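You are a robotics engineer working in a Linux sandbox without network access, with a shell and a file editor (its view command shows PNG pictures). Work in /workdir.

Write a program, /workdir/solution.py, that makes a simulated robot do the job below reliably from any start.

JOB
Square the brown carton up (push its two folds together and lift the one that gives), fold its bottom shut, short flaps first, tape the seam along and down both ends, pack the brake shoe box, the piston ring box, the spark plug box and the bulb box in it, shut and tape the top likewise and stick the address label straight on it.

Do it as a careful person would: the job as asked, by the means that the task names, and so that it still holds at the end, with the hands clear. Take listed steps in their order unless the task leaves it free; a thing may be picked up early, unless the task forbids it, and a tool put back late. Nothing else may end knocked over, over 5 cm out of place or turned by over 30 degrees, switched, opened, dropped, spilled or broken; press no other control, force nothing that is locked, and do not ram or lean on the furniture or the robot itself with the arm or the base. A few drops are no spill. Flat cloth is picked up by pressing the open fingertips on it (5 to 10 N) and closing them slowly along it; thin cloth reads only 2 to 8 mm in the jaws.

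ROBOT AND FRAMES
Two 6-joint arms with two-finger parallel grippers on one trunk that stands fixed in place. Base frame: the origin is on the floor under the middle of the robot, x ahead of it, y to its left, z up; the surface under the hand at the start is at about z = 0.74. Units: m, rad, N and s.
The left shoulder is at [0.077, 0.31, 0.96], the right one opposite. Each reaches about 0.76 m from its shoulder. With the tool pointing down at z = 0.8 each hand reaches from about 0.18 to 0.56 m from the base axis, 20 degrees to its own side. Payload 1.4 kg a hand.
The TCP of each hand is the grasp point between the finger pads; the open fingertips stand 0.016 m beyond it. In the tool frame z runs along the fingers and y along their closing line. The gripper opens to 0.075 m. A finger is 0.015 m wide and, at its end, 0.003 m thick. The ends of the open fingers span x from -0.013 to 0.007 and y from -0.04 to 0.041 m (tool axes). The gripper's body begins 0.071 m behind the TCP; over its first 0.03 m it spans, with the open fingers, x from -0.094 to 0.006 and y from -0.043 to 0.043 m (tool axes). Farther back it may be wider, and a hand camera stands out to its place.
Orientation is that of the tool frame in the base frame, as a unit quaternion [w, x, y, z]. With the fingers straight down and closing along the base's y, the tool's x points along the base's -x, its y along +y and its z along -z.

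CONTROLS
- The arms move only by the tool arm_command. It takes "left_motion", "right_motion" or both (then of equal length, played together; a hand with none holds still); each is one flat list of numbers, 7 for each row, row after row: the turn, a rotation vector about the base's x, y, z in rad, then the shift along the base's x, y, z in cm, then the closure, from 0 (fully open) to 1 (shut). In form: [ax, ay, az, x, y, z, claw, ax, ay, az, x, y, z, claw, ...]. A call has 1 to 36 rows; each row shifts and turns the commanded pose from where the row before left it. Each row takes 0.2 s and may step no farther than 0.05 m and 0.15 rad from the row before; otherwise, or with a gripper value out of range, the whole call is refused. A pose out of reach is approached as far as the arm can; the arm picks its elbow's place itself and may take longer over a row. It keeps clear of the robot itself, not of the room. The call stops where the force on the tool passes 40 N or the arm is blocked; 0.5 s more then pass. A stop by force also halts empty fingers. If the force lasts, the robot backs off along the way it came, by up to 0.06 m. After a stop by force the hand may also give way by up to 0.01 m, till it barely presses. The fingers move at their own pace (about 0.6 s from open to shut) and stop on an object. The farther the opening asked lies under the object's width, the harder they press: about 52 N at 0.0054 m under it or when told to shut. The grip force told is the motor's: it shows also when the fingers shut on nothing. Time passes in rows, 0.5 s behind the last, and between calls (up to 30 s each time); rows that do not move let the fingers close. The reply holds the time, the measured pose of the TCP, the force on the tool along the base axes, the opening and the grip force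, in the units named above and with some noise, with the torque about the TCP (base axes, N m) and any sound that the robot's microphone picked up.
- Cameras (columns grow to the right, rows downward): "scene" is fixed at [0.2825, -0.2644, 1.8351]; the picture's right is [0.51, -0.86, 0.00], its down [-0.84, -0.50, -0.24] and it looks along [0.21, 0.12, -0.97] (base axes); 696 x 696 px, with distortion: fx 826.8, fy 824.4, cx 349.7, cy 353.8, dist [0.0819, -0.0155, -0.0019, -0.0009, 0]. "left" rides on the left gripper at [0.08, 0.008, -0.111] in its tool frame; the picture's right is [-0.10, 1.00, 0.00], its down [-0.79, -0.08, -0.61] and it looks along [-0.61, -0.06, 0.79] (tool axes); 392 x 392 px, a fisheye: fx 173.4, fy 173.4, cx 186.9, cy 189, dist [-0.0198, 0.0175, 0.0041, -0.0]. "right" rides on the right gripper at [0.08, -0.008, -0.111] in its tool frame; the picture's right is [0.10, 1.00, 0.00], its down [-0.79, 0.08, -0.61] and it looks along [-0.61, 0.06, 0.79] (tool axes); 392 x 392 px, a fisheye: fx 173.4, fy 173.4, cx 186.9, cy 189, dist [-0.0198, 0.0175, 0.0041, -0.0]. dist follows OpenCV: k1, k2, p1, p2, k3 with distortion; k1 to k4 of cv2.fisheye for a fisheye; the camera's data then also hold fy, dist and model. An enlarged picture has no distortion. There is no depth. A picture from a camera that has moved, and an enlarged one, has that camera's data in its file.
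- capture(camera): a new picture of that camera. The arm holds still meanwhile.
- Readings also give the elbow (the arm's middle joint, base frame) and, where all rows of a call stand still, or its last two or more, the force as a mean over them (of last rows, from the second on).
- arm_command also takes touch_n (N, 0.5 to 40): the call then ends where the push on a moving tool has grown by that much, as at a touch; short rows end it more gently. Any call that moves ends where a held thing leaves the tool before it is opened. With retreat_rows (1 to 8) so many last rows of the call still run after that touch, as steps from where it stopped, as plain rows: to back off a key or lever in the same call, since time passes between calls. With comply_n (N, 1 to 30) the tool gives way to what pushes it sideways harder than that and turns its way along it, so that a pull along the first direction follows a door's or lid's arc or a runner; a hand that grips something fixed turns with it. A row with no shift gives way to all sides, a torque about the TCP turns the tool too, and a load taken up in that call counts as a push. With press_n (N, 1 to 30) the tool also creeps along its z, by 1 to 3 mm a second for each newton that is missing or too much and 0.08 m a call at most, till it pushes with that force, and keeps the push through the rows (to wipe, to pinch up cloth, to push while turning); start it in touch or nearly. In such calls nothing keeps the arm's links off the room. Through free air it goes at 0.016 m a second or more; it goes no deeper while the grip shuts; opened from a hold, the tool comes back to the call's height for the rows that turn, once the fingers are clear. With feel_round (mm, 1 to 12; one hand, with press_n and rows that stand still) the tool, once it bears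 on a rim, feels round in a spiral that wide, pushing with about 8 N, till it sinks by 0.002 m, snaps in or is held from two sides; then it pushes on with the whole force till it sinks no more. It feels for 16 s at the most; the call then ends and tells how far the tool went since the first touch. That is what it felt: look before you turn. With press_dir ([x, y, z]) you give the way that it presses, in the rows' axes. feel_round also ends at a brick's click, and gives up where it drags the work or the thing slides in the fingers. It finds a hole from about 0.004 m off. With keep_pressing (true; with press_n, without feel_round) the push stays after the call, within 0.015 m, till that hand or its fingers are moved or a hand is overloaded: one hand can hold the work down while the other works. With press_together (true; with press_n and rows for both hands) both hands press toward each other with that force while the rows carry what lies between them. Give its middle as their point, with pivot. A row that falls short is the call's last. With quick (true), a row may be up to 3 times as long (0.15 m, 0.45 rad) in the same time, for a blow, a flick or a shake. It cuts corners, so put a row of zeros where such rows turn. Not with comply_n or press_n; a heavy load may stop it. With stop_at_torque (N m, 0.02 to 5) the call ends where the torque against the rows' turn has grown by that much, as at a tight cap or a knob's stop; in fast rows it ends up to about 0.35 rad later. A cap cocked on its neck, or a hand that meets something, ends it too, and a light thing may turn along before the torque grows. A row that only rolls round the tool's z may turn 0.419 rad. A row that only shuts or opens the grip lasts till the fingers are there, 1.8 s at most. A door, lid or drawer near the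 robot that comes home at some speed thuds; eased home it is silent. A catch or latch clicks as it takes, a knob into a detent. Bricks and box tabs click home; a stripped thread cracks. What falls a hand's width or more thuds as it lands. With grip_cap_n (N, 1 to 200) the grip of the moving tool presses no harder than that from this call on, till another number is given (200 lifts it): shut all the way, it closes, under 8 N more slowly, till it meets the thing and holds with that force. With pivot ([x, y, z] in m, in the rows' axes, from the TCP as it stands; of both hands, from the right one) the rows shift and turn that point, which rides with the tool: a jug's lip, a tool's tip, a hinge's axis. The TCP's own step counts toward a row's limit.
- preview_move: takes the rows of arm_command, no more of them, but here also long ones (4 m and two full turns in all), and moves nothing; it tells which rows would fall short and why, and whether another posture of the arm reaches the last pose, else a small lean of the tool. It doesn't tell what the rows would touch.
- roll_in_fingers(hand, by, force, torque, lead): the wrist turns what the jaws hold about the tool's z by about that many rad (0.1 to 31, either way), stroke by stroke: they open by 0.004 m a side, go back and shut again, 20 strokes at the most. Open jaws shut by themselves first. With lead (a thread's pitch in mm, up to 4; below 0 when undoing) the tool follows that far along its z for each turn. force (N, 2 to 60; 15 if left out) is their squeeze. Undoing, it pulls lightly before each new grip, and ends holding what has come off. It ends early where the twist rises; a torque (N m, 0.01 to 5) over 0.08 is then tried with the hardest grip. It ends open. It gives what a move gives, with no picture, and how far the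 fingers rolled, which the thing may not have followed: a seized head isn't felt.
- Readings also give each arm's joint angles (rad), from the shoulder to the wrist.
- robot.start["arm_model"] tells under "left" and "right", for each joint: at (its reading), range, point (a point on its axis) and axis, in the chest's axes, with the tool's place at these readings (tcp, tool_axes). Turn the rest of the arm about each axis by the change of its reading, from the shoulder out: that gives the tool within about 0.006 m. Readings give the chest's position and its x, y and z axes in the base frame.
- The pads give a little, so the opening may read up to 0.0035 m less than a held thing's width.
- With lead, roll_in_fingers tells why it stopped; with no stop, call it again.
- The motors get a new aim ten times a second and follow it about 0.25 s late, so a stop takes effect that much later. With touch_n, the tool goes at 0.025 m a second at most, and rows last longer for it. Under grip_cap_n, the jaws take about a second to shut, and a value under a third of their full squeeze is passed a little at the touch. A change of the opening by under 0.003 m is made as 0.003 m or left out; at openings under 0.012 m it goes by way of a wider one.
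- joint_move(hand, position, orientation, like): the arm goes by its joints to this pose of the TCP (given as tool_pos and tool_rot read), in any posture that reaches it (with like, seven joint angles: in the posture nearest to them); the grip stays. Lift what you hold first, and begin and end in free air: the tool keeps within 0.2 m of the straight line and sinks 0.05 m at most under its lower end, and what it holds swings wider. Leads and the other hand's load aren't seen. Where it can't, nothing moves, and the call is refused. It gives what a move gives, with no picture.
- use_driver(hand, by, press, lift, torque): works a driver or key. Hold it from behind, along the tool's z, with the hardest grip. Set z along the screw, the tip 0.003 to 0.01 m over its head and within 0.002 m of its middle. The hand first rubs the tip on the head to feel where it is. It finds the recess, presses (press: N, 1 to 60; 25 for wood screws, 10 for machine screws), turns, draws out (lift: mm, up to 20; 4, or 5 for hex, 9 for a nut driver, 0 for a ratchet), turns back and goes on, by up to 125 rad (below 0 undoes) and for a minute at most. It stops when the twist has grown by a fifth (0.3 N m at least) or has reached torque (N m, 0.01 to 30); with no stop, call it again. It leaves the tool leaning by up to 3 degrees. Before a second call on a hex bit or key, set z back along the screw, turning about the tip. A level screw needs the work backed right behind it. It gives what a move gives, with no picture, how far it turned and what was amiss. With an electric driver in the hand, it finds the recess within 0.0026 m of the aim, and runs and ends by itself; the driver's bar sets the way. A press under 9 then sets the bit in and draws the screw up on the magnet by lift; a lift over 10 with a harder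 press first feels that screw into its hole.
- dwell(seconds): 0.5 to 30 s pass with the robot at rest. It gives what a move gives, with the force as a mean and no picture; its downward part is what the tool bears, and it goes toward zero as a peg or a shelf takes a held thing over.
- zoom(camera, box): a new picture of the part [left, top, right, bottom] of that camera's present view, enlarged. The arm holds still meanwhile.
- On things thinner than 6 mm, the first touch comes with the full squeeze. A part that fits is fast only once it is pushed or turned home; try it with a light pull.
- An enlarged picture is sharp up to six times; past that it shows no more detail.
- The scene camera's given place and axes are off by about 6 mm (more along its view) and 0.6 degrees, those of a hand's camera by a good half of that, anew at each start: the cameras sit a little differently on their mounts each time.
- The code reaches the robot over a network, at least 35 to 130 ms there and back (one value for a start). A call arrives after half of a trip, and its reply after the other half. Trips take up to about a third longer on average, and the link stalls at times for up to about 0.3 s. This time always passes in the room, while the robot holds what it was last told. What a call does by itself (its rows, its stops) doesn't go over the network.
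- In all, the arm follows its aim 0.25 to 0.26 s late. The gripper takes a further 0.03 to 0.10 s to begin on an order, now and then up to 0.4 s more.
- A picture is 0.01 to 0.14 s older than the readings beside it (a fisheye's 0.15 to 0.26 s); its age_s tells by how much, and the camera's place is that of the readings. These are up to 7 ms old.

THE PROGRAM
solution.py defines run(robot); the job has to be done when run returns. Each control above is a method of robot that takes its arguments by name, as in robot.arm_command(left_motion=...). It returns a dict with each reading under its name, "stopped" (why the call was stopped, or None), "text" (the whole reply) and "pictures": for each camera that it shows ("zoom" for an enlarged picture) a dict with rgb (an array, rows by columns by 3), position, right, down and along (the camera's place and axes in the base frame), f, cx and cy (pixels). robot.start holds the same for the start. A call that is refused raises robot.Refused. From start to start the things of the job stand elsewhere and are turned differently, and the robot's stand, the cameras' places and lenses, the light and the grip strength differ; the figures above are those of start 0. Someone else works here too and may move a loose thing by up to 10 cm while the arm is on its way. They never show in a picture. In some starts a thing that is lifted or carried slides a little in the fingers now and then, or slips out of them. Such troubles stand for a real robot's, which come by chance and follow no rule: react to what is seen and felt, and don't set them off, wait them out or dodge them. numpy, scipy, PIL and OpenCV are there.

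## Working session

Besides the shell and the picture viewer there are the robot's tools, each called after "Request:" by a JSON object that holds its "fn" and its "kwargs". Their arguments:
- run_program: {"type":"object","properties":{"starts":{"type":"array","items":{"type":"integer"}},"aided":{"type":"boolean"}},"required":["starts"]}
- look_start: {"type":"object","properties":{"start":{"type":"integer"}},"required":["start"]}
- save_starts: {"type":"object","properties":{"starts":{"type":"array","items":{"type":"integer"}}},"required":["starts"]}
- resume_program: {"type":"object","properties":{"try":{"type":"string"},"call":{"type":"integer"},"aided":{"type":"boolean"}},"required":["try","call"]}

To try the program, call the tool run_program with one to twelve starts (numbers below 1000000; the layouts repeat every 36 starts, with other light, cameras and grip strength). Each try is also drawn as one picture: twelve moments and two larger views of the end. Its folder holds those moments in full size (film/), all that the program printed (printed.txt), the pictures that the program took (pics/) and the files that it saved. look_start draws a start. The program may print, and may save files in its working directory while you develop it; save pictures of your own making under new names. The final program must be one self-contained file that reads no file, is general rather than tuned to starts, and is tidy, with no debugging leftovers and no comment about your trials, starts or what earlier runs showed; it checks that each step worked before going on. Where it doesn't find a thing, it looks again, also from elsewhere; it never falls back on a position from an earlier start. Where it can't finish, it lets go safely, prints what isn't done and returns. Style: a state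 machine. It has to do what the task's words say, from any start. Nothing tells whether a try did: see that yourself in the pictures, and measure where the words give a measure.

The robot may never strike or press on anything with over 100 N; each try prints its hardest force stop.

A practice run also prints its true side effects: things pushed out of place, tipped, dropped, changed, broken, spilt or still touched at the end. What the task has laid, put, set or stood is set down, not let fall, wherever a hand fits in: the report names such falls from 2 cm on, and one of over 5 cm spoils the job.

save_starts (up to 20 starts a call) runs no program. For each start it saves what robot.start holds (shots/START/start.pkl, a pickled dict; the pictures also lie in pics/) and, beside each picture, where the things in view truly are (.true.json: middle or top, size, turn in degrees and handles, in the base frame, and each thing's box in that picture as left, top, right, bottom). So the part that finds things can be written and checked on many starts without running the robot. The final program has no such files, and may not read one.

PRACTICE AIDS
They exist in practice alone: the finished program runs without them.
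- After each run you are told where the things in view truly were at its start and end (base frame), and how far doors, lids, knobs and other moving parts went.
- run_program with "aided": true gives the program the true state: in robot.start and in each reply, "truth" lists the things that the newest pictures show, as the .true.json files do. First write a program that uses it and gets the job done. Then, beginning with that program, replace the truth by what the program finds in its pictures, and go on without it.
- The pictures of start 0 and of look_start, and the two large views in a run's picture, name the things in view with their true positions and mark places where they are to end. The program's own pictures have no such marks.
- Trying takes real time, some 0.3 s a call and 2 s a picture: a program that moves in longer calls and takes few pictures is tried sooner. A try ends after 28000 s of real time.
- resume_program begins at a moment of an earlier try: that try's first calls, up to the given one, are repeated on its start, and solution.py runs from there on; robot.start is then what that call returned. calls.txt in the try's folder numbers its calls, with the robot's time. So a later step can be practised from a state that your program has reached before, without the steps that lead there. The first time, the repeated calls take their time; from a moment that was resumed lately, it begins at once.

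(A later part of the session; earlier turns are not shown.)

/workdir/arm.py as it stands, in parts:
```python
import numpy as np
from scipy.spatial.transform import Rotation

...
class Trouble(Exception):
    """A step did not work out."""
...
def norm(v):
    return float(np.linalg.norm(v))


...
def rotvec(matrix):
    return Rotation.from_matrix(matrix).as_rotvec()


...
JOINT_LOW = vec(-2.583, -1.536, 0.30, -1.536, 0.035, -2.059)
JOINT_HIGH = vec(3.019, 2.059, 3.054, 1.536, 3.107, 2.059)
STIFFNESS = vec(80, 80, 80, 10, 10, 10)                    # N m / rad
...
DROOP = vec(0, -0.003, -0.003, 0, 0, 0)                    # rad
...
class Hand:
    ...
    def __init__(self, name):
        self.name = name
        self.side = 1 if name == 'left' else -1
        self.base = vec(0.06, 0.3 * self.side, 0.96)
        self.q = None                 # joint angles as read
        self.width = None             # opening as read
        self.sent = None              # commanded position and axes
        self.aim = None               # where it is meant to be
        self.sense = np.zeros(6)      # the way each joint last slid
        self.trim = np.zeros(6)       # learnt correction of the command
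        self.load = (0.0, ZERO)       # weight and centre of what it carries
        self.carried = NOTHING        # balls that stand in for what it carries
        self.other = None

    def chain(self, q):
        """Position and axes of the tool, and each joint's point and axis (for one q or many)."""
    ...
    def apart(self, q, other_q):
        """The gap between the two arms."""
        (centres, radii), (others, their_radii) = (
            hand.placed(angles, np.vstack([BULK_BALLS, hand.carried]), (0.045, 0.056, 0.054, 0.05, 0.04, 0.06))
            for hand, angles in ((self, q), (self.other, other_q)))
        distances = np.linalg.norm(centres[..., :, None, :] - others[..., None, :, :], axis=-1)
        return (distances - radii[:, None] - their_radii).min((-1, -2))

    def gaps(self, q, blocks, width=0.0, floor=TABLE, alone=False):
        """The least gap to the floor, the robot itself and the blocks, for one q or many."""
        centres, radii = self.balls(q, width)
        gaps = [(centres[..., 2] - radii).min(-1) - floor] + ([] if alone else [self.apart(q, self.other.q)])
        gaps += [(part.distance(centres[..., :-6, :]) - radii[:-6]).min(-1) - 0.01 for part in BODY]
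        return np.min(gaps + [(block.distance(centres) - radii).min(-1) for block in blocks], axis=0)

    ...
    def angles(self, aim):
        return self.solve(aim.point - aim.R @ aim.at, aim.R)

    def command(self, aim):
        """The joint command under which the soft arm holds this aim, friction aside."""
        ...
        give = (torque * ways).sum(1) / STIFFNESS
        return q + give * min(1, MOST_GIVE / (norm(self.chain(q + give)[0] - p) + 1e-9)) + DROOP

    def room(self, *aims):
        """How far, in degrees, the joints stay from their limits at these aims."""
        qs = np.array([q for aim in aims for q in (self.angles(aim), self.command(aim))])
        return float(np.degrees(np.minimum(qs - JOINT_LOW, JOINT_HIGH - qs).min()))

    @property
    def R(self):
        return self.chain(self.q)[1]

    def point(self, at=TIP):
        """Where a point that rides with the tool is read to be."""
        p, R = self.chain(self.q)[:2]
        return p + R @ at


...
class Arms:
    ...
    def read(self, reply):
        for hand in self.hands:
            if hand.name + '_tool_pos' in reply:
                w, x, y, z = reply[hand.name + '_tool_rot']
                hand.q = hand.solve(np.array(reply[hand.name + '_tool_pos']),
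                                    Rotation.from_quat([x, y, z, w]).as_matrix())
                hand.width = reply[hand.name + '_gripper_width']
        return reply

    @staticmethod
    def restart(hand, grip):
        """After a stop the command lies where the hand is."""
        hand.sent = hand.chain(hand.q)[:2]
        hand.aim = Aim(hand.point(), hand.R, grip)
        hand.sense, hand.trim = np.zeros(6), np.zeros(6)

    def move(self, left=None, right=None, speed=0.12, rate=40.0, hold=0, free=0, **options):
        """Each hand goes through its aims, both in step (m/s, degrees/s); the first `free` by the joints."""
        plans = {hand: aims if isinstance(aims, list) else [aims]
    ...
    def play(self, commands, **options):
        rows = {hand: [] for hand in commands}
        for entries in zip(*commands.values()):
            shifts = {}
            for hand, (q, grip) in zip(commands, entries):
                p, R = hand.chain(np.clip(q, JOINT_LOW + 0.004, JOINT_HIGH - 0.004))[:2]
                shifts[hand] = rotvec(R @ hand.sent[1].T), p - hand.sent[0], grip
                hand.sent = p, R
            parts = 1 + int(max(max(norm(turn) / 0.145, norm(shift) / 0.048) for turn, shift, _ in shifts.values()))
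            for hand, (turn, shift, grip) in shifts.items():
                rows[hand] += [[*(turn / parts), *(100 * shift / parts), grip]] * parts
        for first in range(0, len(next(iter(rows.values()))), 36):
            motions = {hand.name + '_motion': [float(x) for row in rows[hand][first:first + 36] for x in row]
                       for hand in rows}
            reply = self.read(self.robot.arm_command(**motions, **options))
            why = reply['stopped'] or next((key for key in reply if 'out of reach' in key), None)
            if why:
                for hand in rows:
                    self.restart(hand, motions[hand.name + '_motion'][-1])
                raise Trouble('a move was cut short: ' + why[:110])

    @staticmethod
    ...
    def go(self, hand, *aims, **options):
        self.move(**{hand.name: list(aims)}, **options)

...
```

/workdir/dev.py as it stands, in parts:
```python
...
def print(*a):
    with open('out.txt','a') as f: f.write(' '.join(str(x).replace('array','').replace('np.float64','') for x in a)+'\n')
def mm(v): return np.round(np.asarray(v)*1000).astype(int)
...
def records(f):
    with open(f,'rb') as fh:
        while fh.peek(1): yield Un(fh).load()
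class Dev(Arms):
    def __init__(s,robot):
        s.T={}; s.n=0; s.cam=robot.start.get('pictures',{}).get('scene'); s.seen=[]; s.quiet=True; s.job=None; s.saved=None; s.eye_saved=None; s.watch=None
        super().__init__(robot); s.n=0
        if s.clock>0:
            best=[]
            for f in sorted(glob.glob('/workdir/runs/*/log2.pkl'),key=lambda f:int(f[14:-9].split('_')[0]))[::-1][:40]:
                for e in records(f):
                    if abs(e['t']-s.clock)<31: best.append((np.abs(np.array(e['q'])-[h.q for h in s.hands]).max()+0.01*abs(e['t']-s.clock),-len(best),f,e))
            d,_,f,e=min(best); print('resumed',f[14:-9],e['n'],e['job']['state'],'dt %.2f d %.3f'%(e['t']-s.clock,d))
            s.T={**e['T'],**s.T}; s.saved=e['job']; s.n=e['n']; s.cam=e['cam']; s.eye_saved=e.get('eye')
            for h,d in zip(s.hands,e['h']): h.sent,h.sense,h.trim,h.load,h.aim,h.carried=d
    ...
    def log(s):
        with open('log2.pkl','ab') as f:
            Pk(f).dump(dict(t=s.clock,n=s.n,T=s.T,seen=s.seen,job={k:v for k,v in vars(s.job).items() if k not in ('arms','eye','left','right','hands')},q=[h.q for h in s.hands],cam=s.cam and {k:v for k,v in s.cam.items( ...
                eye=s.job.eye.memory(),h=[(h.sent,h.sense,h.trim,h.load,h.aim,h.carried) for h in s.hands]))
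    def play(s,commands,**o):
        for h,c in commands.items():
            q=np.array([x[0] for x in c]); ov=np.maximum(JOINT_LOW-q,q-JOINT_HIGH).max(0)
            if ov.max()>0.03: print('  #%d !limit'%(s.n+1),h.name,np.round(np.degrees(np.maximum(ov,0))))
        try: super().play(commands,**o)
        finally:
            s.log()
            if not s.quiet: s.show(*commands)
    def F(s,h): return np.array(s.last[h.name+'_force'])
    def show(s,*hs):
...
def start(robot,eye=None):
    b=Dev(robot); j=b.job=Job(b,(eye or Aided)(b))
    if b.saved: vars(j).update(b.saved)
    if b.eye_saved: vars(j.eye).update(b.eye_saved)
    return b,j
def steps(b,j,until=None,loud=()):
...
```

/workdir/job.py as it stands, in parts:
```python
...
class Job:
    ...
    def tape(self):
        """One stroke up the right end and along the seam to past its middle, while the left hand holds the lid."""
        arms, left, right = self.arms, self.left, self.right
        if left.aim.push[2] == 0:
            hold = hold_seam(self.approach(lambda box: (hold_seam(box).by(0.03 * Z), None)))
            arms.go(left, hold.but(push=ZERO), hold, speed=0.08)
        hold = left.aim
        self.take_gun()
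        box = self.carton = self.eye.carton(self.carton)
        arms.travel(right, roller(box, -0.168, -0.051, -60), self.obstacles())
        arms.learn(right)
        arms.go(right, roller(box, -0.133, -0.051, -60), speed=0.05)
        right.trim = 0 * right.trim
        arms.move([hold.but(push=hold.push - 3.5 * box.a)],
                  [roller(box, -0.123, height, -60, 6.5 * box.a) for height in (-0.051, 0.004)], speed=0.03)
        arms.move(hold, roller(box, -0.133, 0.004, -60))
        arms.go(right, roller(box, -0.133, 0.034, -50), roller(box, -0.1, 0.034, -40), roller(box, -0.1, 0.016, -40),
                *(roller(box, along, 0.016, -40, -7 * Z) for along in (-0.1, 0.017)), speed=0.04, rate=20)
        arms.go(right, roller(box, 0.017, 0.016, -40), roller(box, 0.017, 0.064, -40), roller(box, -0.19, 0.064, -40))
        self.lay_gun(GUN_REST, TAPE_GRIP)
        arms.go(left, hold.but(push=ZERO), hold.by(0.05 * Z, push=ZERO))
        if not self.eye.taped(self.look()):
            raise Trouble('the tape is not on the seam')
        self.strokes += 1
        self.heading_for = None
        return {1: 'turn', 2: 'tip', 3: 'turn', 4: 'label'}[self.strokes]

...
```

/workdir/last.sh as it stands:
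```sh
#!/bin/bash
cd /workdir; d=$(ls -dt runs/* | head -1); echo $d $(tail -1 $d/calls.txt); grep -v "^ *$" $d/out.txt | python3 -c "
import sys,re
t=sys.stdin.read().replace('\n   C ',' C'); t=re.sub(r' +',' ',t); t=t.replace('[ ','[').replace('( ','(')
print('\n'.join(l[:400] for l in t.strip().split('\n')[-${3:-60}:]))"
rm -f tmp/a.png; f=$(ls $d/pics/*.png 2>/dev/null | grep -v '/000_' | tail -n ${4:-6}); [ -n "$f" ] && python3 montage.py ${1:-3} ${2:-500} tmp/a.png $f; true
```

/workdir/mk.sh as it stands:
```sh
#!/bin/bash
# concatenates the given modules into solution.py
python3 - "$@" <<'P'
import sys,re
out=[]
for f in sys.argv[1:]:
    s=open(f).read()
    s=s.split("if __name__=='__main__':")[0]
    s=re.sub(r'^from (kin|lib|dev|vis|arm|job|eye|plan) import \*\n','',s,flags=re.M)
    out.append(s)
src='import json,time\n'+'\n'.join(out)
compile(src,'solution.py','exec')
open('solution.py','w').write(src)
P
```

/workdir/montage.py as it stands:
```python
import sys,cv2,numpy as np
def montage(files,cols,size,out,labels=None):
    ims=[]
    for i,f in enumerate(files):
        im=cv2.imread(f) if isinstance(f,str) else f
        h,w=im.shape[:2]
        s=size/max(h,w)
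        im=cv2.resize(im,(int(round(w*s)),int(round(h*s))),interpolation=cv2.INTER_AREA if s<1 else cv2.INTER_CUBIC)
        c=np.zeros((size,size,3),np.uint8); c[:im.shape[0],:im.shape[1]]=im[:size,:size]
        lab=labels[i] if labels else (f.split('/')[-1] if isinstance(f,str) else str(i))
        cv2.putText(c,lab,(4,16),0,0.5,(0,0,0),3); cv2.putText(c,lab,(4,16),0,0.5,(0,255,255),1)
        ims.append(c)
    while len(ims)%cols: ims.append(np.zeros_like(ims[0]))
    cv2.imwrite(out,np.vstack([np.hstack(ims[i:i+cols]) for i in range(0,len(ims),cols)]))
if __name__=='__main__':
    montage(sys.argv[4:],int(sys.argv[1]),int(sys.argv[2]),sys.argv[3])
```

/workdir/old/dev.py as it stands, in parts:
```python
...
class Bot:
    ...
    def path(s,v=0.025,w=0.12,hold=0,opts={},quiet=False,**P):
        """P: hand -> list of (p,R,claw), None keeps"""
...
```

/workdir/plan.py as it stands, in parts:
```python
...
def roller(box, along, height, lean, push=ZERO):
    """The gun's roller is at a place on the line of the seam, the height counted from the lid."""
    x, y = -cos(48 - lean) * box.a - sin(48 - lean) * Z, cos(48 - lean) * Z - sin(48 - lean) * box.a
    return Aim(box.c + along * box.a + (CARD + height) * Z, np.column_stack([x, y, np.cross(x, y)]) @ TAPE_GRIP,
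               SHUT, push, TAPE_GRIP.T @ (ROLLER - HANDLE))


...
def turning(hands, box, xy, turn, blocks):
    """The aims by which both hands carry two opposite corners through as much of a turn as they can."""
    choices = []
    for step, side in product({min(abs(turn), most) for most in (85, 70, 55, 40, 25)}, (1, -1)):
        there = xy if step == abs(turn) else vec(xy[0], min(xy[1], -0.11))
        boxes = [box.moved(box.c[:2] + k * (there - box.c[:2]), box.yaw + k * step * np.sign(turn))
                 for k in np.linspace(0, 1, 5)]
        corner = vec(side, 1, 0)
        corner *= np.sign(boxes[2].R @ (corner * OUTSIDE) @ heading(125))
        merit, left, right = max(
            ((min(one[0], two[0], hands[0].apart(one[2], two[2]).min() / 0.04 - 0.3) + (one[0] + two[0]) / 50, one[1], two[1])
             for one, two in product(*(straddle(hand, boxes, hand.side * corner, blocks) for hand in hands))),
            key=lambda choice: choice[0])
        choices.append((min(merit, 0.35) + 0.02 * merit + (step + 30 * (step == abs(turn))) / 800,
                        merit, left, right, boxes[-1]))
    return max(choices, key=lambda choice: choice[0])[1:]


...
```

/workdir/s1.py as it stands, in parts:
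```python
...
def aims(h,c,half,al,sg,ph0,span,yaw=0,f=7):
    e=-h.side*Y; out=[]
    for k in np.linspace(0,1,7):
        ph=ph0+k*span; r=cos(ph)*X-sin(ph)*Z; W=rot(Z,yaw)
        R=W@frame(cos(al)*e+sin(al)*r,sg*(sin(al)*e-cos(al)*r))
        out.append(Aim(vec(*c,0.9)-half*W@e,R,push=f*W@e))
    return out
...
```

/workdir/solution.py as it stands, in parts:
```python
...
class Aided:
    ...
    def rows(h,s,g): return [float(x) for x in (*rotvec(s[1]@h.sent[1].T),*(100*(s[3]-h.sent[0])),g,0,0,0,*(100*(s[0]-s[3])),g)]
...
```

```bash
cd /workdir && python3 - <<'E'
s=open('arm.py').read()
s=s.replace("""        self.width = None             # opening as read
""","""        self.width = None             # opening as read
        self.felt = None              # force and moment as read
""")
s=s.replace("""                hand.width = reply[hand.name + '_gripper_width']
""","""                hand.width = reply[hand.name + '_gripper_width']
                hand.felt = np.array(reply[hand.name + '_force']), np.array(reply[hand.name + '_moment'])
""")
s=s.replace('''    def room(self, *aims):
        """How far, in degrees, the joints stay from their limits at these aims."""
        qs = np.array([q for aim in aims for q in (self.angles(aim), self.command(aim))])
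        return float(np.degrees(np.minimum(qs - JOINT_LOW, JOINT_HIGH - qs).min()))
''','''    def told(self):
        """The commanded pose, as the motors' effort gives it away."""
        p, _, points, ways = self.chain(self.q)
        torque = np.cross(p - points, self.felt[0]) + self.felt[1]
        return self.chain(self.q - (torque * ways).sum(1) / STIFFNESS + DROOP)[:2]
''')
s=s.replace("""        for first in range(0, len(next(iter(rows.values()))), 36):""","""        fell_short = False
        for first in range(0, len(next(iter(rows.values()))), 36):""")
s=s.replace("""            why = reply['stopped'] or next((key for key in reply if 'out of reach' in key), None)
            if why:
                for hand in rows:
                    self.restart(hand, motions[hand.name + '_motion'][-1])
                raise Trouble('a move was cut short: ' + why[:110])
""","""            fell_short = fell_short or 'out of reach' in reply['text']
            if reply['stopped']:
                for hand in rows:
                    self.restart(hand, motions[hand.name + '_motion'][-1])
                raise Trouble('a move was cut short: ' + reply['stopped'][:110])
        for hand in rows if fell_short else ():
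            meant, hand.sent = hand.sent[0], hand.told()
            if norm(meant - hand.sent[0]) > 0.035:
                self.restart(hand, hand.aim.grip)
                raise Trouble('the %s hand does not get to its aim' % hand.name)
""")
s=s.replace('''        """After a stop the command lies where the hand is."""
        hand.sent = hand.chain(hand.q)[:2]
''','''        """Takes up from where a stop has left the hand."""
        hand.sent = hand.told()
''')
s=s.replace("([] if alone else [self.apart(q, self.other.q)])","([] if alone else [self.apart(q, self.other.q) - 0.025])")
open('arm.py','w').write(s)
s=open('plan.py').read()
s=s.replace("hands[0].apart(one[2], two[2]).min() / 0.04 - 0.3)","hands[0].apart(one[2], two[2]).min() / 0.06 - 0.5)")
open('plan.py','w').write(s)
s=open('dev.py').read()
s=s.replace("""            s.log()
            if not s.quiet""","""            s.log()
            for h in commands: s.errs.append((*mm(h.told()[0]-h.sent[0]),*np.degrees(rotvec(h.told()[1]@h.sent[1].T))))
            if not s.quiet""")
s=s.replace("s.T={}; s.n=0;","s.errs=[]; s.T={}; s.n=0;")
open('dev.py','w').write(s)
s=open('job.py').read()
s=s.replace("*(roller(box, along, 0.016, -40, -7 * Z) for along in (-0.1, 0.017)), speed=0.04, rate=20)","roller(box, -0.1, 0.016, -40, -7 * Z), roller(box, 0.022, 0.016, -40, 2 * box.a - 7 * Z), speed=0.04, rate=20)")
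s=s.replace("arms.go(right, roller(box, 0.017, 0.016, -40), roller(box, 0.017, 0.064, -40), roller(box, -0.19, 0.064, -40))","arms.go(right, roller(box, 0.022, 0.016, -40), roller(box, 0.022, 0.064, -40), roller(box, -0.19, 0.064, -40))")
open('job.py','w').write(s)
E
python3 tmp/t1.py | tail -1
cat > exp.py <<'E'
def run(robot):
    b,j=start(robot); steps(b,j,until='pack',loud=('tip','right_up'))
    e=np.array(b.errs); print('told',e.mean(0),e.std(0),abs(e).max(0))
E
./mk.sh arm.py plan.py job.py dev.py exp.py
```

```text
0.5509811606408848 -147.97913442949272 [np.int64(41), np.int64(59), np.int64(74), np.int64(85), np.int64(95)] [-0.901  0.215 -0.377] [-0.845  0.349 -0.404] [282 -97 907] [ 541 -129  907]
```

Request:
{"fn": "resume_program", "kwargs": {"try": "069_start20", "call": 166, "aided": true}}

```text
start 20: the program ran to its end; ended at 394 s after 2 calls; force stops 0; side effects: none; picture: runs/071_start20/film.png
truly, at the start (base frame, m): brown carton middle [0.45, -0.165, 0.742], turned -90.0 degrees; brake shoe box middle [0.313, 0.063, 0.758], turned -77.0 degrees; brown carton inside top [0.405, -0.165, 0.828], turned -90.0 degrees; piston ring box middle [0.407, 0.212, 0.75], turned 168.0 degrees; spark plug box middle [0.509, 0.239, 0.752], turned 155.0 degrees; bulb box middle [0.638, -0.043, 0.759], turned 2.0 degrees; address label middle [0.635, 0.15, 0.815], turned -90.0 degrees; brown carton front bottom flap middle [0.356, -0.165, 0.742], turned to 0.0 degrees (shut 90.0, open 0.0); brown carton left bottom flap middle [0.36, -0.13, 0.749], turned to 0.0 degrees (shut 90.0, open 0.0); brown carton left wall middle [0.45, -0.13, 0.749], turned to 2.0 degrees (shut 90.0, open 0.0); brown carton back bottom flap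 middle [0.356, -0.335, 0.752], turned to 0.0 degrees (shut 90.0, open 0.0); brown carton back wall middle [0.45, -0.335, 0.752], turned to 178.0 degrees (shut 90.0, open 0.0); brown carton left top flap middle [0.54, -0.13, 0.749], turned to 0.0 degrees (shut 90.0, open 0.0); brown carton front top flap middle [0.544, -0.165, 0.742], turned to 0.0 degrees (shut 90.0, open 0.0); brown carton back top flap middle [0.544, -0.335, 0.752], turned to 0.0 degrees (shut 90.0, open 0.0); label feeder middle [0.661, 0.15, 0.777], turned -90.0 degrees
truly, at the end (base frame, m): brown carton middle [0.375, -0.034, 0.876], turned -153.0 degrees; brake shoe box middle [0.419, 0.357, 0.758], turned 7.0 degrees; brown carton inside top [0.414, -0.111, 0.921], turned -153.0 degrees; piston ring box middle [0.407, 0.212, 0.75], turned 168.0 degrees; spark plug box middle [0.509, 0.239, 0.752], turned 155.0 degrees; bulb box middle [0.328, 0.152, 0.759], turned -32.0 degrees; address label middle [0.635, 0.15, 0.815], turned -90.0 degrees; brown carton left bottom flap middle [0.481, -0.076, 0.923], turned to 89.9 degrees (shut 90.0, open 0.0); brown carton right bottom flap middle [0.342, -0.149, 0.923], turned to 89.9 degrees (shut 90.0, open 0.0); brown carton left wall middle [0.52, -0.057, 0.876], turned to 88.0 degrees (shut 90.0, open 0.0); brown carton right wall middle [0.303, -0.168, 0.876], turned to 88.0 degrees (shut 90.0, open 0.0); brown carton back bottom flap middle [0.429, -0.153, 0.927], turned to 89.9 degrees (shut 90.0, open 0.0); brown carton back wall middle [0.448, -0.191, 0.876], turned to 92.0 degrees (shut 90.0, open 0.0); brown carton front bottom flap middle [0.394, -0.072, 0.927], turned to 90.2 degrees (shut 90.0, open 0.0); brown carton right top flap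 middle [0.303, -0.168, 0.787], turned to 0.0 degrees (shut 90.0, open 0.0); brown carton front top flap middle [0.375, -0.034, 0.783], turned to 0.7 degrees (shut 90.0, open 0.0)
truly, parts that move: brown carton front bottom flap turns from 90 (shut) to 0 (open) degrees: 0 at the start, -4.1 to 90.3 on the way, 90.2 at the end; brown carton left bottom flap turns from 90 (shut) to 0 (open) degrees: 0 at the start, 0 to 90 on the way, 89.9 at the end; brown carton left wall turns from 90 (shut) to 0 (open) degrees: 2 at the start, 2 to 88.1 on the way, 88 at the end; brown carton back bottom flap turns from 90 (shut) to 0 (open) degrees: 0 at the start, -1.2 to 90.1 on the way, 89.9 at the end; brown carton back wall turns from 90 (shut) to 0 (open) degrees: 178 at the start, 91.9 to 178 on the way, 92 at the end; brown carton left top flap turns from 90 (shut) to 0 (open) degrees: 0 at the start, 0 to 0.9 on the way, 0.8 at the end; brown carton front top flap turns from 90 (shut) to 0 (open) degrees: 0 at the start, 0 to 13.2 on the way, 0.7 at the end; brown carton back top flap turns from 90 (shut) to 0 (open) degrees: 0 at the start, -1.7 to 1.1 on the way, 0.4 at the end
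```

```bash
cd /workdir && ./last.sh 3 500 90
```

```text
runs/071_start20 168 394.2 s arm_command
resumed 069_start20 166 turn dt 0.00 d 0.004
== turn #166 t384
 #168 right hand out of reach, approached as far as the arm can: row 15 (row 15: the arm would meet the other arm; short by 0.019 m and 0.017 rad)
#168 TROUBLE the right hand does not get to its aim ['turn', 'turn_to', 'approach', 'travel', 'go', 'move']
told [6. -12.5 13. -4.267 -1.567 0.042] [6. 12.5 13. 4.267 1.567 0.042] [12. 25. 26. 8.534 3.135 0.084]
```

```bash
cd /workdir && python3 - <<'E'
s=open('arm.py').read()
s=s.replace("""        self.felt = None              # force and moment as read
""","")
s=s.replace("""                hand.felt = np.array(reply[hand.name + '_force']), np.array(reply[hand.name + '_moment'])
""","")
a=s.index("    def told(self):"); b=s.index("    @property\n    def R(self)")
s=s[:a]+s[b:]
s=s.replace("hand.sent = hand.told()\n","hand.sent = hand.chain(hand.q)[:2]\n")
a=s.index("        fell_short = False"); b=s.index("    @staticmethod\n    def learn")
s=s[:a]+'''        short = set()
        for first in range(0, len(next(iter(rows.values()))), 36):
            motions = {hand.name + '_motion': [float(x) for row in rows[hand][first:first + 36] for x in row]
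                       for hand in rows}
            reply = self.read(self.robot.arm_command(**motions, **options))
            if reply['stopped']:
                for hand in rows:
                    self.restart(hand, motions[hand.name + '_motion'][-1])
                raise Trouble('a move was cut short: ' + reply['stopped'][:110])
            short |= {hand for hand in rows if hand.name + ' hand out of reach' in reply['text']}
        for hand in short:
            self.anchor(hand, reply)
        for hand in short:
            if norm(hand.point(hand.aim.at) - hand.aim.point) > 0.035 or norm(hand.aim.push) > 0:
                self.restart(hand, hand.aim.grip)
                raise Trouble('the %s hand does not get to its aim' % hand.name)

    def anchor(self, hand, reply):
        """A command that fell short lies somewhere unknown, so it is set anew to where the hand is."""
        hand.sent = hand.chain(hand.q)[:2]
        position, orientation, like = (list(reply[hand.name + key]) for key in ('_tool_pos', '_tool_rot', '_joint angles'))
        with suppress(self.robot.Refused):
            self.read(self.robot.joint_move(hand=hand.name, position=position, orientation=orientation, like=like))

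'''+s[b:]
s=s.replace("import numpy as np\n","from contextlib import suppress\n\nimport numpy as np\n",1)
open('arm.py','w').write(s)
s=open('dev.py').read()
s=s.replace("""            for h in commands: s.errs.append((*mm(h.told()[0]-h.sent[0]),*np.degrees(rotvec(h.told()[1]@h.sent[1].T))))
""","")
open('dev.py','w').write(s)
E
cat > exp.py <<'E'
def run(robot):
    b,j=start(robot); steps(b,j,until='pack',loud=('turn','tip','right_up'))
E
./mk.sh arm.py plan.py job.py dev.py exp.py
```

```text
(no output)
```

Request:
{"fn": "resume_program", "kwargs": {"try": "069_start20", "call": 166, "aided": true}}

```text
start 20: the program ran to its end; ended at 574 s after 69 calls; force stops 0; side effects: none; picture: runs/072_start20/film.png
truly, at the start (base frame, m): brown carton middle [0.45, -0.165, 0.742], turned -90.0 degrees; brake shoe box middle [0.313, 0.063, 0.758], turned -77.0 degrees; brown carton inside top [0.405, -0.165, 0.828], turned -90.0 degrees; piston ring box middle [0.407, 0.212, 0.75], turned 168.0 degrees; spark plug box middle [0.509, 0.239, 0.752], turned 155.0 degrees; bulb box middle [0.638, -0.043, 0.759], turned 2.0 degrees; address label middle [0.635, 0.15, 0.815], turned -90.0 degrees; brown carton front bottom flap middle [0.356, -0.165, 0.742], turned to 0.0 degrees (shut 90.0, open 0.0); brown carton left bottom flap middle [0.36, -0.13, 0.749], turned to 0.0 degrees (shut 90.0, open 0.0); brown carton left wall middle [0.45, -0.13, 0.749], turned to 2.0 degrees (shut 90.0, open 0.0); brown carton back bottom flap middle [0.356, -0.335, 0.752], turned to 0.0 degrees (shut 90.0, open 0.0); brown carton back wall middle [0.45, -0.335, 0.752], turned to 178.0 degrees (shut 90.0, open 0.0); brown carton left top flap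 middle [0.54, -0.13, 0.749], turned to 0.0 degrees (shut 90.0, open 0.0); brown carton front top flap middle [0.544, -0.165, 0.742], turned to 0.0 degrees (shut 90.0, open 0.0); brown carton back top flap middle [0.544, -0.335, 0.752], turned to 0.0 degrees (shut 90.0, open 0.0); label feeder middle [0.661, 0.15, 0.777], turned -90.0 degrees
truly, at the end (base frame, m): brown carton middle [0.307, -0.098, 0.793], turned 109.0 degrees; brake shoe box middle [0.419, 0.357, 0.758], turned 7.0 degrees; brown carton inside top [0.389, -0.069, 0.748], turned 109.0 degrees; piston ring box middle [0.407, 0.212, 0.75], turned 168.0 degrees; spark plug box middle [0.509, 0.239, 0.752], turned 155.0 degrees; bulb box middle [0.328, 0.152, 0.759], turned -32.0 degrees; address label middle [0.635, 0.15, 0.815], turned -90.0 degrees; red tape gun middle [0.399, -0.479, 0.769], turned 44.0 degrees; brown carton left top flap middle [0.429, -0.181, 0.883], turned to 0.9 degrees (shut 90.0, open 0.0); brown carton front top flap middle [0.308, -0.097, 0.887], turned to 0.8 degrees (shut 90.0, open 0.0); brown carton left wall middle [0.428, -0.182, 0.793], turned to 87.9 degrees (shut 90.0, open 0.0)
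truly, parts that move: brown carton front bottom flap turns from 90 (shut) to 0 (open) degrees: 0 at the start, 0 to 90.2 on the way, 89.8 at the end; brown carton left bottom flap turns from 90 (shut) to 0 (open) degrees: 0 at the start, 0 to 90 on the way, 89.8 at the end; brown carton left wall turns from 90 (shut) to 0 (open) degrees: 2 at the start, 2 to 88 on the way, 87.9 at the end; brown carton back bottom flap turns from 90 (shut) to 0 (open) degrees: 0 at the start, 0 to 90.3 on the way, 90.1 at the end; brown carton back wall turns from 90 (shut) to 0 (open) degrees: 178 at the start, 92 to 178 on the way, 92.1 at the end; brown carton left top flap turns from 90 (shut) to 0 (open) degrees: 0 at the start, 0 to 0.9 on the way, 0.9 at the end; brown carton front top flap turns from 90 (shut) to 0 (open) degrees: 0 at the start, 0 to 1.4 on the way, 0.8 at the end; brown carton back top flap turns from 90 (shut) to 0 (open) degrees: 0 at the start, -4.2 to 9.5 on the way, 1.5 at the end
```

```bash
cd /workdir && ./last.sh 3 500 90
```

```text
runs/072_start20 235 574.2 s zoom
resumed 071_start20 166 turn dt 0.00 d 0.000
== turn #166 t384
#167 l[255 -105 953] e[0 -2 1] F[-2 4 -2] w59.5 C [411 -113 876] y-63 p0 
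 #168 right hand out of reach, approached as far as the arm can: row 15 (row 15: the arm would meet the other arm; short by 0.019 m and 0.017 rad)
#169 r[562 -132 958] e[-3 -14 7] F[5 2 2] w59.8 C [411 -113 876] y-63 p0 
#171 l[253 -100 907] e[-2 2 0] F[1 1 2] w59.5 r[563 -118 918] e[-2 -1 11] F[4 1 1] w59.8 C [411 -112 876] y-63 p0 
#172 l[282 -98 908] e[2 7 1] F[-7 6 -2] w59.8 r[544 -123 904] e[4 -8 -3] F[10 0 2] w59.8 C [406 -113 876] y-59 p0 
#173 l[397 18 910] e[-7 -2 3] F[-6 7 0] w59.8 r[419 -245 907] e[3 -4 0] F[5 -4 1] w60.1 C [405 -115 878] y220 p1 
#174 l[408 42 951] e[4 -3 -1] F[-1 0 -2] w59.5 r[419 -266 954] e[3 -1 3] F[1 0 -2] w59.8 C [406 -115 876] y218 p0 
#175 l[222 500 1003] e[2 0 3] F[2 1 1] w59.5 C [406 -115 876] y218 p0 
#176 r[221 -500 1005] e[1 0 5] F[1 -1 3] w59.8 C [406 -115 876] y218 p0 
 #177 C [406 -115 876] y218 p0 d [-4 -5] 2
#178 l[396 39 952] e[1 0 0] F[-4 3 -3] w59.5 C [406 -115 876] y218 p0 
#179 r[415 -266 951] e[-2 4 -1] F[-5 -1 -2] w59.8 C [406 -115 876] y218 p0 
#181 l[393 41 906] e[-2 1 0] F[1 -2 1] w59.5 r[412 -266 906] e[-5 4 -1] F[1 0 2] w59.8 C [406 -115 876] y218 p0 
#182 l[399 19 911] e[3 4 4] F[-3 9 0] w59.8 r[413 -247 908] e[-3 -2 1] F[-4 -5 -1] w60.1 C [408 -114 876] y219 p0 
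#183 l[468 11 916] e[-6 7 9] F[-4 8 2] w59.8 r[353 -228 910] e[6 -5 3] F[3 -4 1] w60.1 C [413 -112 876] y190 p0 
#184 l[491 25 957] e[5 -1 5] F[-6 5 -2] w59.5 r[337 -243 952] e[3 2 1] F[0 0 -3] w59.8 C [419 -112 876] y189 p0 
#185 l[221 500 1003] e[1 0 3] F[2 1 2] w59.5 C [420 -112 876] y189 p0 
#186 r[215 -502 1004] e[-5 -2 4] F[2 -2 2] w59.8 C [420 -112 876] y189 p0 
 #187 C [420 -112 876] y189 p0 d [10 -2] 4
== tape #187 t446
 #198 C [419 -112 876] y189 p0 d [0 0] -0
 #201 heard: rip, rip
 #203 heard: snap
 #214 C [419 -112 876] y189 p0 d [0 0] -0
== tip #214 t515
#215 l[309 12 893] e[-3 5 -6] F[0 0 1] C [419 -112 876] y189 p0 
#216 r[354 -262 900] e[2 -4 0] F[-2 1 1] C [419 -112 876] y189 p0 
#218 l[314 -7 874] e[-1 5 -6] F[-1 4 0] r[345 -238 879] e[-4 1 0] F[3 -4 0] C [419 -112 876] y189 p0 
#219 l[336 -18 882] e[1 -1 2] F[-3 2 1] r[369 -228 879] e[1 0 -1] F[-3 0 1] C [422 -110 876] y189 p0 
#220 l[341 -31 888] e[4 -4 8] F[-2 9 0] r[367 -218 881] e[1 0 2] F[3 -7 0] C [426 -118 876] y189 p0 
#221 l[479 -9 900] e[2 -3 3] F[-8 6 -1] r[512 -193 906] e[6 3 9] F[-8 -4 -1] C [486 -104 829] y192 p90 
 #222 !limit right [0. 0. 0. 4. 0. 0.]
#222 l[477 14 915] e[3 -3 -2] F[5 -3 1] r[530 -221 916] e[20 -1 -1] F[-7 1 -1] C [486 -105 829] y192 p90 
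#223 l[222 500 1004] e[2 0 4] F[2 1 3] C [486 -105 829] y192 p90 
#224 r[219 -497 1005] e[-1 3 5] F[1 0 3] C [490 -90 829] y194 p90 
 #225 C [486 -107 828] y191 p90 d [7 -7] 3
== right_up #225 t547
#227 l[299 -146 907] e[-1 1 -8] F[0 0 0] w39.7 C [486 -107 829] y191 p90 
#229 l[371 -131 918] e[3 3 3] F[-1 4 2] w39.7 C [486 -107 829] y191 p90 
#230 l[372 -134 922] e[3 0 7] F[-1 3 2] w2.8 C [483 -109 832] y191 p93 bt=-4
#231 l[466 -50 924] e[8 0 10] F[-4 3 1] w2.5 C [401 -70 801] y196 p176 bt=9
#232 l[462 -49 919] e[5 1 5] F[-4 2 0] w29.5 C [391 -68 793] y198 p180 
#233 l[447 -24 977] e[4 -3 5] F[0 0 -3] w29.5 C [388 -67 793] y199 p180 
#234 l[222 502 1005] e[2 2 5] F[1 2 1] w29.5 C [388 -67 793] y199 p180 
 #235 C [388 -67 793] y199 p180 d [3 8] 0
== end pack #235
```

```bash
cd /workdir && cat > lk.py <<'E'
"""lk.py RUN n n n : montage of recorded looks"""
import sys; sys.path.insert(0,'/workdir')
from dev import *
from builtins import print
d=glob.glob('/workdir/runs/%s_*'%sys.argv[1])[0]; recs=list(records(d+'/looks.pkl')); want=[int(a) for a in sys.argv[2:]]
print([(r['n'],r['what'][:2]) for r in recs] if not want else '')
ims=[cv2.resize(cv2.imdecode(r['pic']['rgb'],1)[...,::-1],(600,600),interpolation=cv2.INTER_AREA) for r in recs if r['n'] in want]
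if ims:
    while len(ims)%3 and len(ims)>3: ims.append(ims[0]*0)
    cv2.imwrite('/workdir/tmp/a.png',np.vstack([np.hstack(ims[i:i+3]) for i in range(0,len(ims),3)]))
E
python3 lk.py 072 214 225 235; grep -n "def stroke" -A22 old/job_exp.py | cut -c1-220
```

```text
(no output)
```

View /workdir/tmp/a.png

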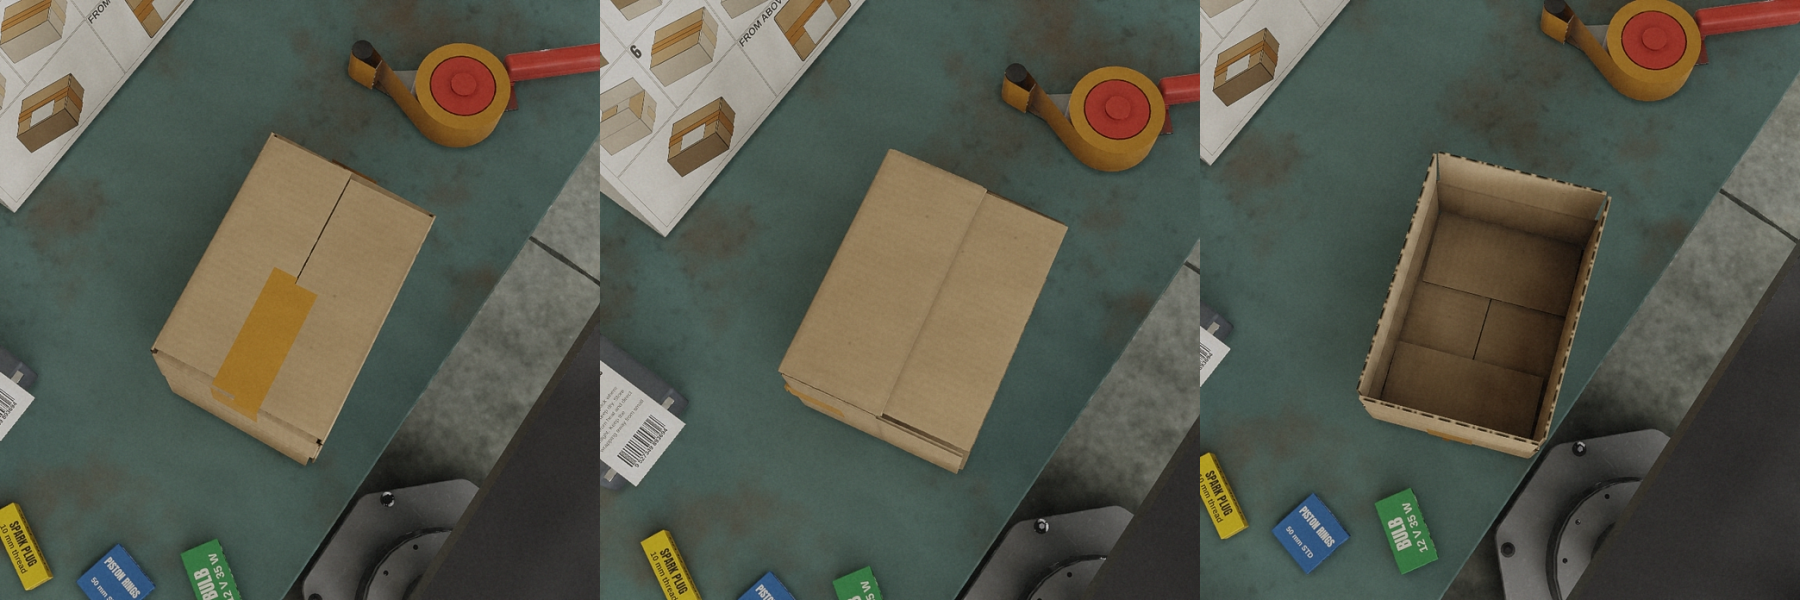

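```bash
cd /workdir && grep -l "rip" runs/0[3-5]*/out.txt | tr '\n' ' '; echo; sed -n '/^def roller\|^def gun_aim\|^def stroke\|^def tape/,/^$/p' old/job_exp.py | cut -c1-240 | head -60; for r in 046 047 048 049; do echo == $r; grep -c rip runs/$r*/out.txt; done; sed -n '/^def run(b)/,$p' runs/049*/solution.py | tail -25 | cut -c1-260; cut -c1-200 runs/049*/out.txt | tail -24
```

```text
runs/046_start20/out.txt runs/047_start20/out.txt runs/048_start20/out.txt runs/051_start20/out.txt 
def gun_aim(P,pull,lean,Rg,push=ZERO): return Aim(P,gun_axes(pull,lean)@Rg,SHUT,push=push,at=Rg.T@(ROLLER-GRASP))

def tapes(b): print('   ',[(n,{k:v for k,v in b.T[n].items() if k!='name'}) for n in b.seen if 'tape' in n and 'gun' not in n] or '')

== 046
3
== 047
2
== 048
4
== 049
0
def run(b):
    B=box_now(b); L,R=b.hands; Rg=gun_grip(18,-5); bl=shut_blocks(b,B,'red tape gun')
    R.carried=gun_balls(Rg); G=rot(Z,42); c=vec(0.37,-0.53,0.767)-G@GRASP
    b.quiet=True; b.shift(R,-0.06*B.a+0.02*Z); b.travel(R,gun_take(c,G,Rg).by(0.1*Z,grip=SHUT),bl); R.carried=NOTHING; lay_gun(b,c,G,Rg); b.snap('right'); print(b.T['red tape gun'])
    b.go(L,L.aim.by(0.05*Z,push=ZERO)); b.quiet=False
    turn_box(b,box_now(b),(0.38,-0.16),-90); b.snap()
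    turn_box(b,box_now(b),(0.38,-0.14),-90); b.snap()
{'name': 'red tape gun', 'centre': [0.402, -0.479, 0.769], 'size': [0.307, 0.125, 0.058], 'yaw': 44.0, 'tilt': 0, 'foot_top_z': [0.74, 0.798], 'handles': [[0.347, -0.557, 0.769]]}
left straddle -10 (1, 24)
right straddle 7 (-1, 24)
#163 | l [239 -47 952] e[ 0 -3  1] r[-1  0 -2] F[ 2 -5  1] w60.1
#164 | r [ 491 -217  950] e[-2  4 -2] r[0 0 0] F[ 0  0 -2] w59.8
#165 | l [236 -42 906] e[-3  2  0] r[1 0 0] F[1 0 2] w60.1 | r [ 488 -219  907] e[-5  2  1] r[0 1 0] F[0 0 2] w59.8
#166 | l [254 -52 908] e[-6  5  1] r[1 1 0] F[-8  8  0] w60.1 | r [ 476 -213  905] e[ 3 -6 -1] r[-1 -1  0] F[ 9 -2  0] w60.1
   C [ 363 -135  877] yaw -71 th 88.1 bb=90 fb=90 lb=90 rb=90 
#167 | l [460 -55 911] e[ 5 -2  4] r[-2 -1  1] F[-4  8 -3] w60.1 | r [ 298 -267  906] e[-6 -1 -1] r[-1  0  1] F[ 0 -3  1] w60.1
   C [ 379 -166  878] yaw -165 th 88.1 bb=90 fb=90 lb=90 rb=90 
  !limit left [0. 0. 5. 4. 0. 0.]
#168 | l [473 -37 936] e[  4  -4 -16] r[-1  0  0] F[-2  1  1] w60.1 | r [ 293 -287  954] e[2 1 3] r[ 0 -1  0] F[ 0  2 -2] w59.8
   C [ 385 -169  876] yaw -162 th 88.1 bb=90 fb=90 lb=90 rb=90 
left straddle 12 (1, 24)
right straddle 2 (-1, 24)
#170 | l [ 235 -124  946] e[-1  1 -6] r[ 1  0 -2] F[ 3 -6  1] w60.1
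#171 | r [ 524 -212  950] e[-10   1  -2] r[ 0  1 -1] F[-8 -2 -3] w59.8
#172 | l [ 234 -124  906] e[-2  1 -1] r[1 0 0] F[ 0 -2  2] w60.1 | r [ 527 -213  906] e[-7  0 -1] r[0 1 0] F[3 0 1] w59.8
#173 | l [ 258 -130  910] e[-2  2  4] r[0 0 0] F[-4  8 -3] w60.1 | r [ 511 -210  903] e[ 1 -4 -4] r[-1  0  0] F[ 8 -1  1] w59.8
   C [ 380 -173  877] yaw -161 th 88.1 bb=90 fb=90 lb=90 rb=90 
#174 | l [409 -12 917] e[-8  3 10] r[0 1 1] F[-6  8  2] w60.1 | r [ 344 -273  907] e[ 0 -8  1] r[-3 -1  0] F[ 1 -3  1] w60.1
   C [ 370 -147  879] yaw 112 th 88.1 bb=89 fb=90 lb=90 rb=90 
#175 | l [428   6 949] e[ 3 -3 -2] r[-1  0  0] F[-4  3 -2] w60.1 | r [ 337 -289  955] e[1 0 3] r[ 0 -2  0] F[ 0  0 -3] w59.8
   C [ 372 -148  876] yaw 110 th 88.1 bb=89 fb=90 lb=90 rb=90 
```

```bash
cd /workdir && for r in 046 047 048 051; do echo "=========== $r"; sed -n '/^def run(b)/,$p' runs/$r*/solution.py | grep -v "^ *$" | tail -14 | cut -c1-330; grep -v "^   C" runs/$r*/out.txt | cut -c1-170 | sed 's/  */ /g' | tail -22; done
```

```text
=========== 046
def run(b):
    B=true_box(b); L,R=b.hands; Rg=gun_grip(18,-5)
    A=lambda a,z,*r,**k: roll_at(B,Rg,a+0.012,z+0.004,*r,**k).by(0.004*B.f)
    for x in (A(-0.133,0.012,-48,fa=3),A(-0.115,0.016,-40),A(-0.105,0.012,-32,fz=-7),A(-0.07,0.012,-25,fz=-7),A(-0.03,0.012,-25,fz=-7)):
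        b.go(R,x,speed=0.04,rate=20); gs(b,B,Rg)
    cs(b); b.look(B.c-0.08*B.a,0.12); tapes(b); b.look(B.c-0.08*B.a,0.12,'left')
resumed 045_start20 125 dt 0.00 d 0.002
#126 | r [ 383 -214 945] e[-28 33 -2] r[4 3 5] F[ 0 0 -8] w21.7
 roller a,f,z [-93 -12 11] lean -50 
#127 | r [ 401 -221 954] e[-5 9 3] r[1 0 2] F[ 2 -2 -1] w21.7
 roller a,f,z [-105 0 25] lean -37 
 note ['heard: rip']
#128 | r [ 388 -217 934] e[-14 3 -12] r[-1 2 2] F[2 0 3] w21.7
 roller a,f,z [-92 -8 9] lean -30 
 note ['heard: rip']
#129 | r [ 378 -194 932] e[-12 -6 -14] r[-3 3 2] F[-1 -1 5] w21.7
 roller a,f,z [-68 -11 9] lean -21 
 note ['heard: rip, rip']
#130 | r [ 369 -161 932] e[ -6 -11 -14] r[-3 2 1] F[-1 -3 -1] w21.7
 roller a,f,z [-30 -7 9] lean -21 
 
=========== 047
def run(b):
    B=true_box(b); L,R=b.hands; Rg=gun_grip(18,-5)
    A=lambda a,z,*r,**k: roll_at(B,Rg,a+0.012,z+0.004,*r,**k).by(0.008*B.f)
    b.go(L,L.aim.by(0.03*Z+0.02*B.a,push=ZERO),speed=0.04); cs(b); b.go(L,L.aim.by(0.15*B.a+0.1*Y+0.03*B.f)); b.travel(L,Aim(vec(0.3,0.45,0.95),tool(0,30),SHUT),things(b))
    for x in (A(0.0,0.012,-25,fz=-7),A(0.03,0.012,-25,fz=-7)):
        b.go(R,x,speed=0.04,rate=20); gs(b,B,Rg)
    b.go(R,A(0.03,0.05,-25),speed=0.04); cs(b); b.look(B.c,0.16)
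    b.go(R,A(0.12,0.08,0),speed=0.04); cs(b); b.look(B.c,0.16); tapes(b); print(b.seen)
resumed 046_start20 130 dt -0.30 d 0.010
#131 | l [342 -54 961] e[-3 1 -1] r[0 0 0] F[-1 -1 -3] w45.0
#132 | l [322 197 963] e[3 2 1] r[1 0 1] F[ 2 0 -1] w45.0
#133 | l [300 450 954] e[0 0 4] r[ 1 -1 0] F[2 2 1]
 note ['heard: rip']
#134 | r [ 362 -131 933] e[ -6 -10 -13] r[-3 2 1] F[-1 -3 -2] w21.7
 roller a,f,z [ 1 -2 9] lean -21 
 note ['heard: rip']
#135 | r [ 353 -107 933] e[ -5 -13 -13] r[-4 1 1] F[ 1 -3 -2] w21.7
 roller a,f,z [27 -5 10] lean -19 
#136 | r [359 -81 986] e[ 2 12 1] r[1 0 0] F[ 0 -3 -8] w21.7
 note ['heard: snap']
#138 | r [ 323 7 1007] e[-2 16 -8] r[1 1 2] F[ 0 -6 -9] w21.7
 
['brown carton', 'brake shoe box', 'inside', 'piston ring box', 'spark plug box', 'bulb box', 'address label', 'red tape gun', 'left bottom flap', 'left wall', 'front bot
=========== 048
def run(b):
    B=true_box(b); L,R=b.hands; Rg=gun_grip(18,-5); bl=things(b,'red tape gun')+B.blocks(left=None,right=None,near=90,far=90)
    A=lambda a,z,*r,**k: roll_at(B,Rg,a+0.012,z+0.004,*r,**k).by(0.008*B.f)
    b.quiet=True; b.go(R,A(0.03,0.04,-25),A(0.03,0.016,-25)); b.quiet=False
    for x in (A(0.03,0.012,-25,fz=-4),A(0.06,0.012,-25,fz=-4),A(0.085,0.012,-25,fz=-4)):
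        b.go(R,x,speed=0.04,rate=20); gs(b,B,Rg)
    b.quiet=True; b.go(R,A(0.085,0.05,-25),A(-0.18,0.05,-40),A(-0.17,-0.04,-60)); cs(b)
    b.travel(L,seam_hold(B,0.06,0,up=0.03),bl,seam_hold(B,0.06,0),seam_hold(B,0.06,16),speed=0.1); b.quiet=False
    for x in (A(-0.135,-0.04,-60),A(-0.135,-0.04,-60,fa=3),A(-0.135,-0.04,-60,fa=6),A(-0.135,-0.028,-60,fa=6),A(-0.135,-0.016,-60,fa=6),A(-0.135,-0.006,-60,fa=6),A(-0.17,-0.006,-60)):
        b.go(R,x,speed=0.04,rate=20); gs(b,B,Rg)
    cs(b); b.look(B.c-0.12*B.a-0.03*Z,0.12,'right')
#141 | r [342 -64 935] e[ -6 -1 -12] r[-2 1 2] F[ 0 -4 -4] w21.7
 roller a,f,z [72 1 9] lean -22 
#142 | r [335 -41 935] e[ -5 -1 -11] r[-2 1 1] F[-1 -4 -4] w21.7
 roller a,f,z [96 3 9] lean -22 
 note ['heard: snap']
#146 | r [ 417 -245 895] e[-1 0 1] r[ 0 -1 1] F[ 3 -2 -1] w21.7
 roller a,f,z [-134 8 -40] lean -56 
#147 | r [ 417 -243 894] e[-1 2 0] r[0 0 1] F[ 4 -6 -2] w21.7
 roller a,f,z [-133 6 -41] lean -56 
 note ['heard: rip']
#148 | r [ 414 -241 895] e[-4 4 1] r[0 0 1] F[ 4 -8 -3] w21.7
 roller a,f,z [-134 7 -41] lean -56 
 note ['heard: rip']
#149 | r [ 414 -240 904] e[-5 5 -3] r[0 0 1] F[ 1 -6 -7] w21.7
 roller a,f,z [-133 6 -33] lean -57 
#150 | r [ 413 -240 915] e[-5 5 -4] r[0 0 1] F[ 0 -5 -8] w21.7
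 roller a,f,z [-133 6 -22] lean -56 
 note ['heard: rip']
#151 | r [ 414 -240 925] e[-5 5 -3] r[0 0 1] F[ 2 -6 -7] w21.7
 roller a,f,z [-133 6 -12] lean -56 
#152 | r [ 423 -272 924] e[-8 5 -5] r[0 1 1] F[-4 4 -8] w21.7
 roller a,f,z [-163 3 -13] lean -57 
=========== 051
    b.travel(L,H.by(0.03*Z,push=ZERO),bl,H.but(push=ZERO),H,speed=0.1)
    take_gun(b,Rg,bl); R.carried=gun_balls(Rg)
    A=lambda a,z,*r,**k: roll_at(B,Rg,a+0.012,z+0.004,*r,**k).by(0.0*B.f)
    b.travel(R,A(-0.18,-0.055,-60),bl); b.learn(R); b.go(R,A(-0.145,-0.055,-60),speed=0.05); gs(b,B,Rg); R.trim*=0
    for z in (-0.055,-0.04,-0.025,-0.01,0.0):
        b.move(H.but(push=H.push-3.5*B.a),A(-0.135,z,-60,fa=6.5),speed=0.04); gs(b,B,Rg)
    cs(b); b.move(H,A(-0.145,0.0,-60))
    for x in [A(-0.145,0.03,-50),A(-0.112,0.03,-40),A(-0.112,0.012,-40)]+[A(a,0.012,-40,fz=-7) for a in (-0.112,-0.08,-0.04,0.005)]:
        b.go(R,x,speed=0.04,rate=20); gs(b,B,Rg)
    cs(b); b.go(R,A(0.005,0.012,-40),A(0.005,0.06,-40),A(-0.2,0.06,-40))
    G=rot(Z,42); c=vec(0.37,-0.53,0.767)-G@GRASP
    b.travel(R,gun_take(c,G,Rg).by(0.1*Z,grip=SHUT),bl); R.carried=NOTHING; lay_gun(b,c,G,Rg)
    b.go(L,L.aim.by(0.05*Z,push=ZERO)); b.travel(L,Aim(vec(0.3,0.25,1.0),tool(0,30),OPEN),bl); cs(b); b.look(B.c,0.17)
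    b.travel(R,Aim(B.c-0.25*B.a+0.03*Z-0.05*B.f,tool(60,20),OPEN),bl); b.look(B.c-0.12*B.a-0.03*Z,0.12,'right')
resumed 049_start20 175 dt -0.10 d 0.012
 roller a,f,z [-137 -1 -56] lean -58 
 roller a,f,z [-133 -3 -59] lean -57 
 note ['heard: rip']
 roller a,f,z [-133 -3 -48] lean -57 
 roller a,f,z [-133 -3 -35] lean -57 
 note ['heard: rip']
 roller a,f,z [-133 -3 -20] lean -57 
 roller a,f,z [-133 -3 -11] lean -57 
 roller a,f,z [-140 -2 29] lean -47 
 roller a,f,z [-104 0 39] lean -37 
 roller a,f,z [-105 -8 12] lean -38 
 note ['heard: rip']
 roller a,f,z [-106 -10 10] lean -38 
 note ['heard: rip']
 roller a,f,z [-84 -7 10] lean -36 
 note ['heard: rip']
 roller a,f,z [-43 -7 10] lean -36 
 note ['heard: rip, rip']
 roller a,f,z [-1 -7 9] lean -35 
 note ['heard: snap']
```

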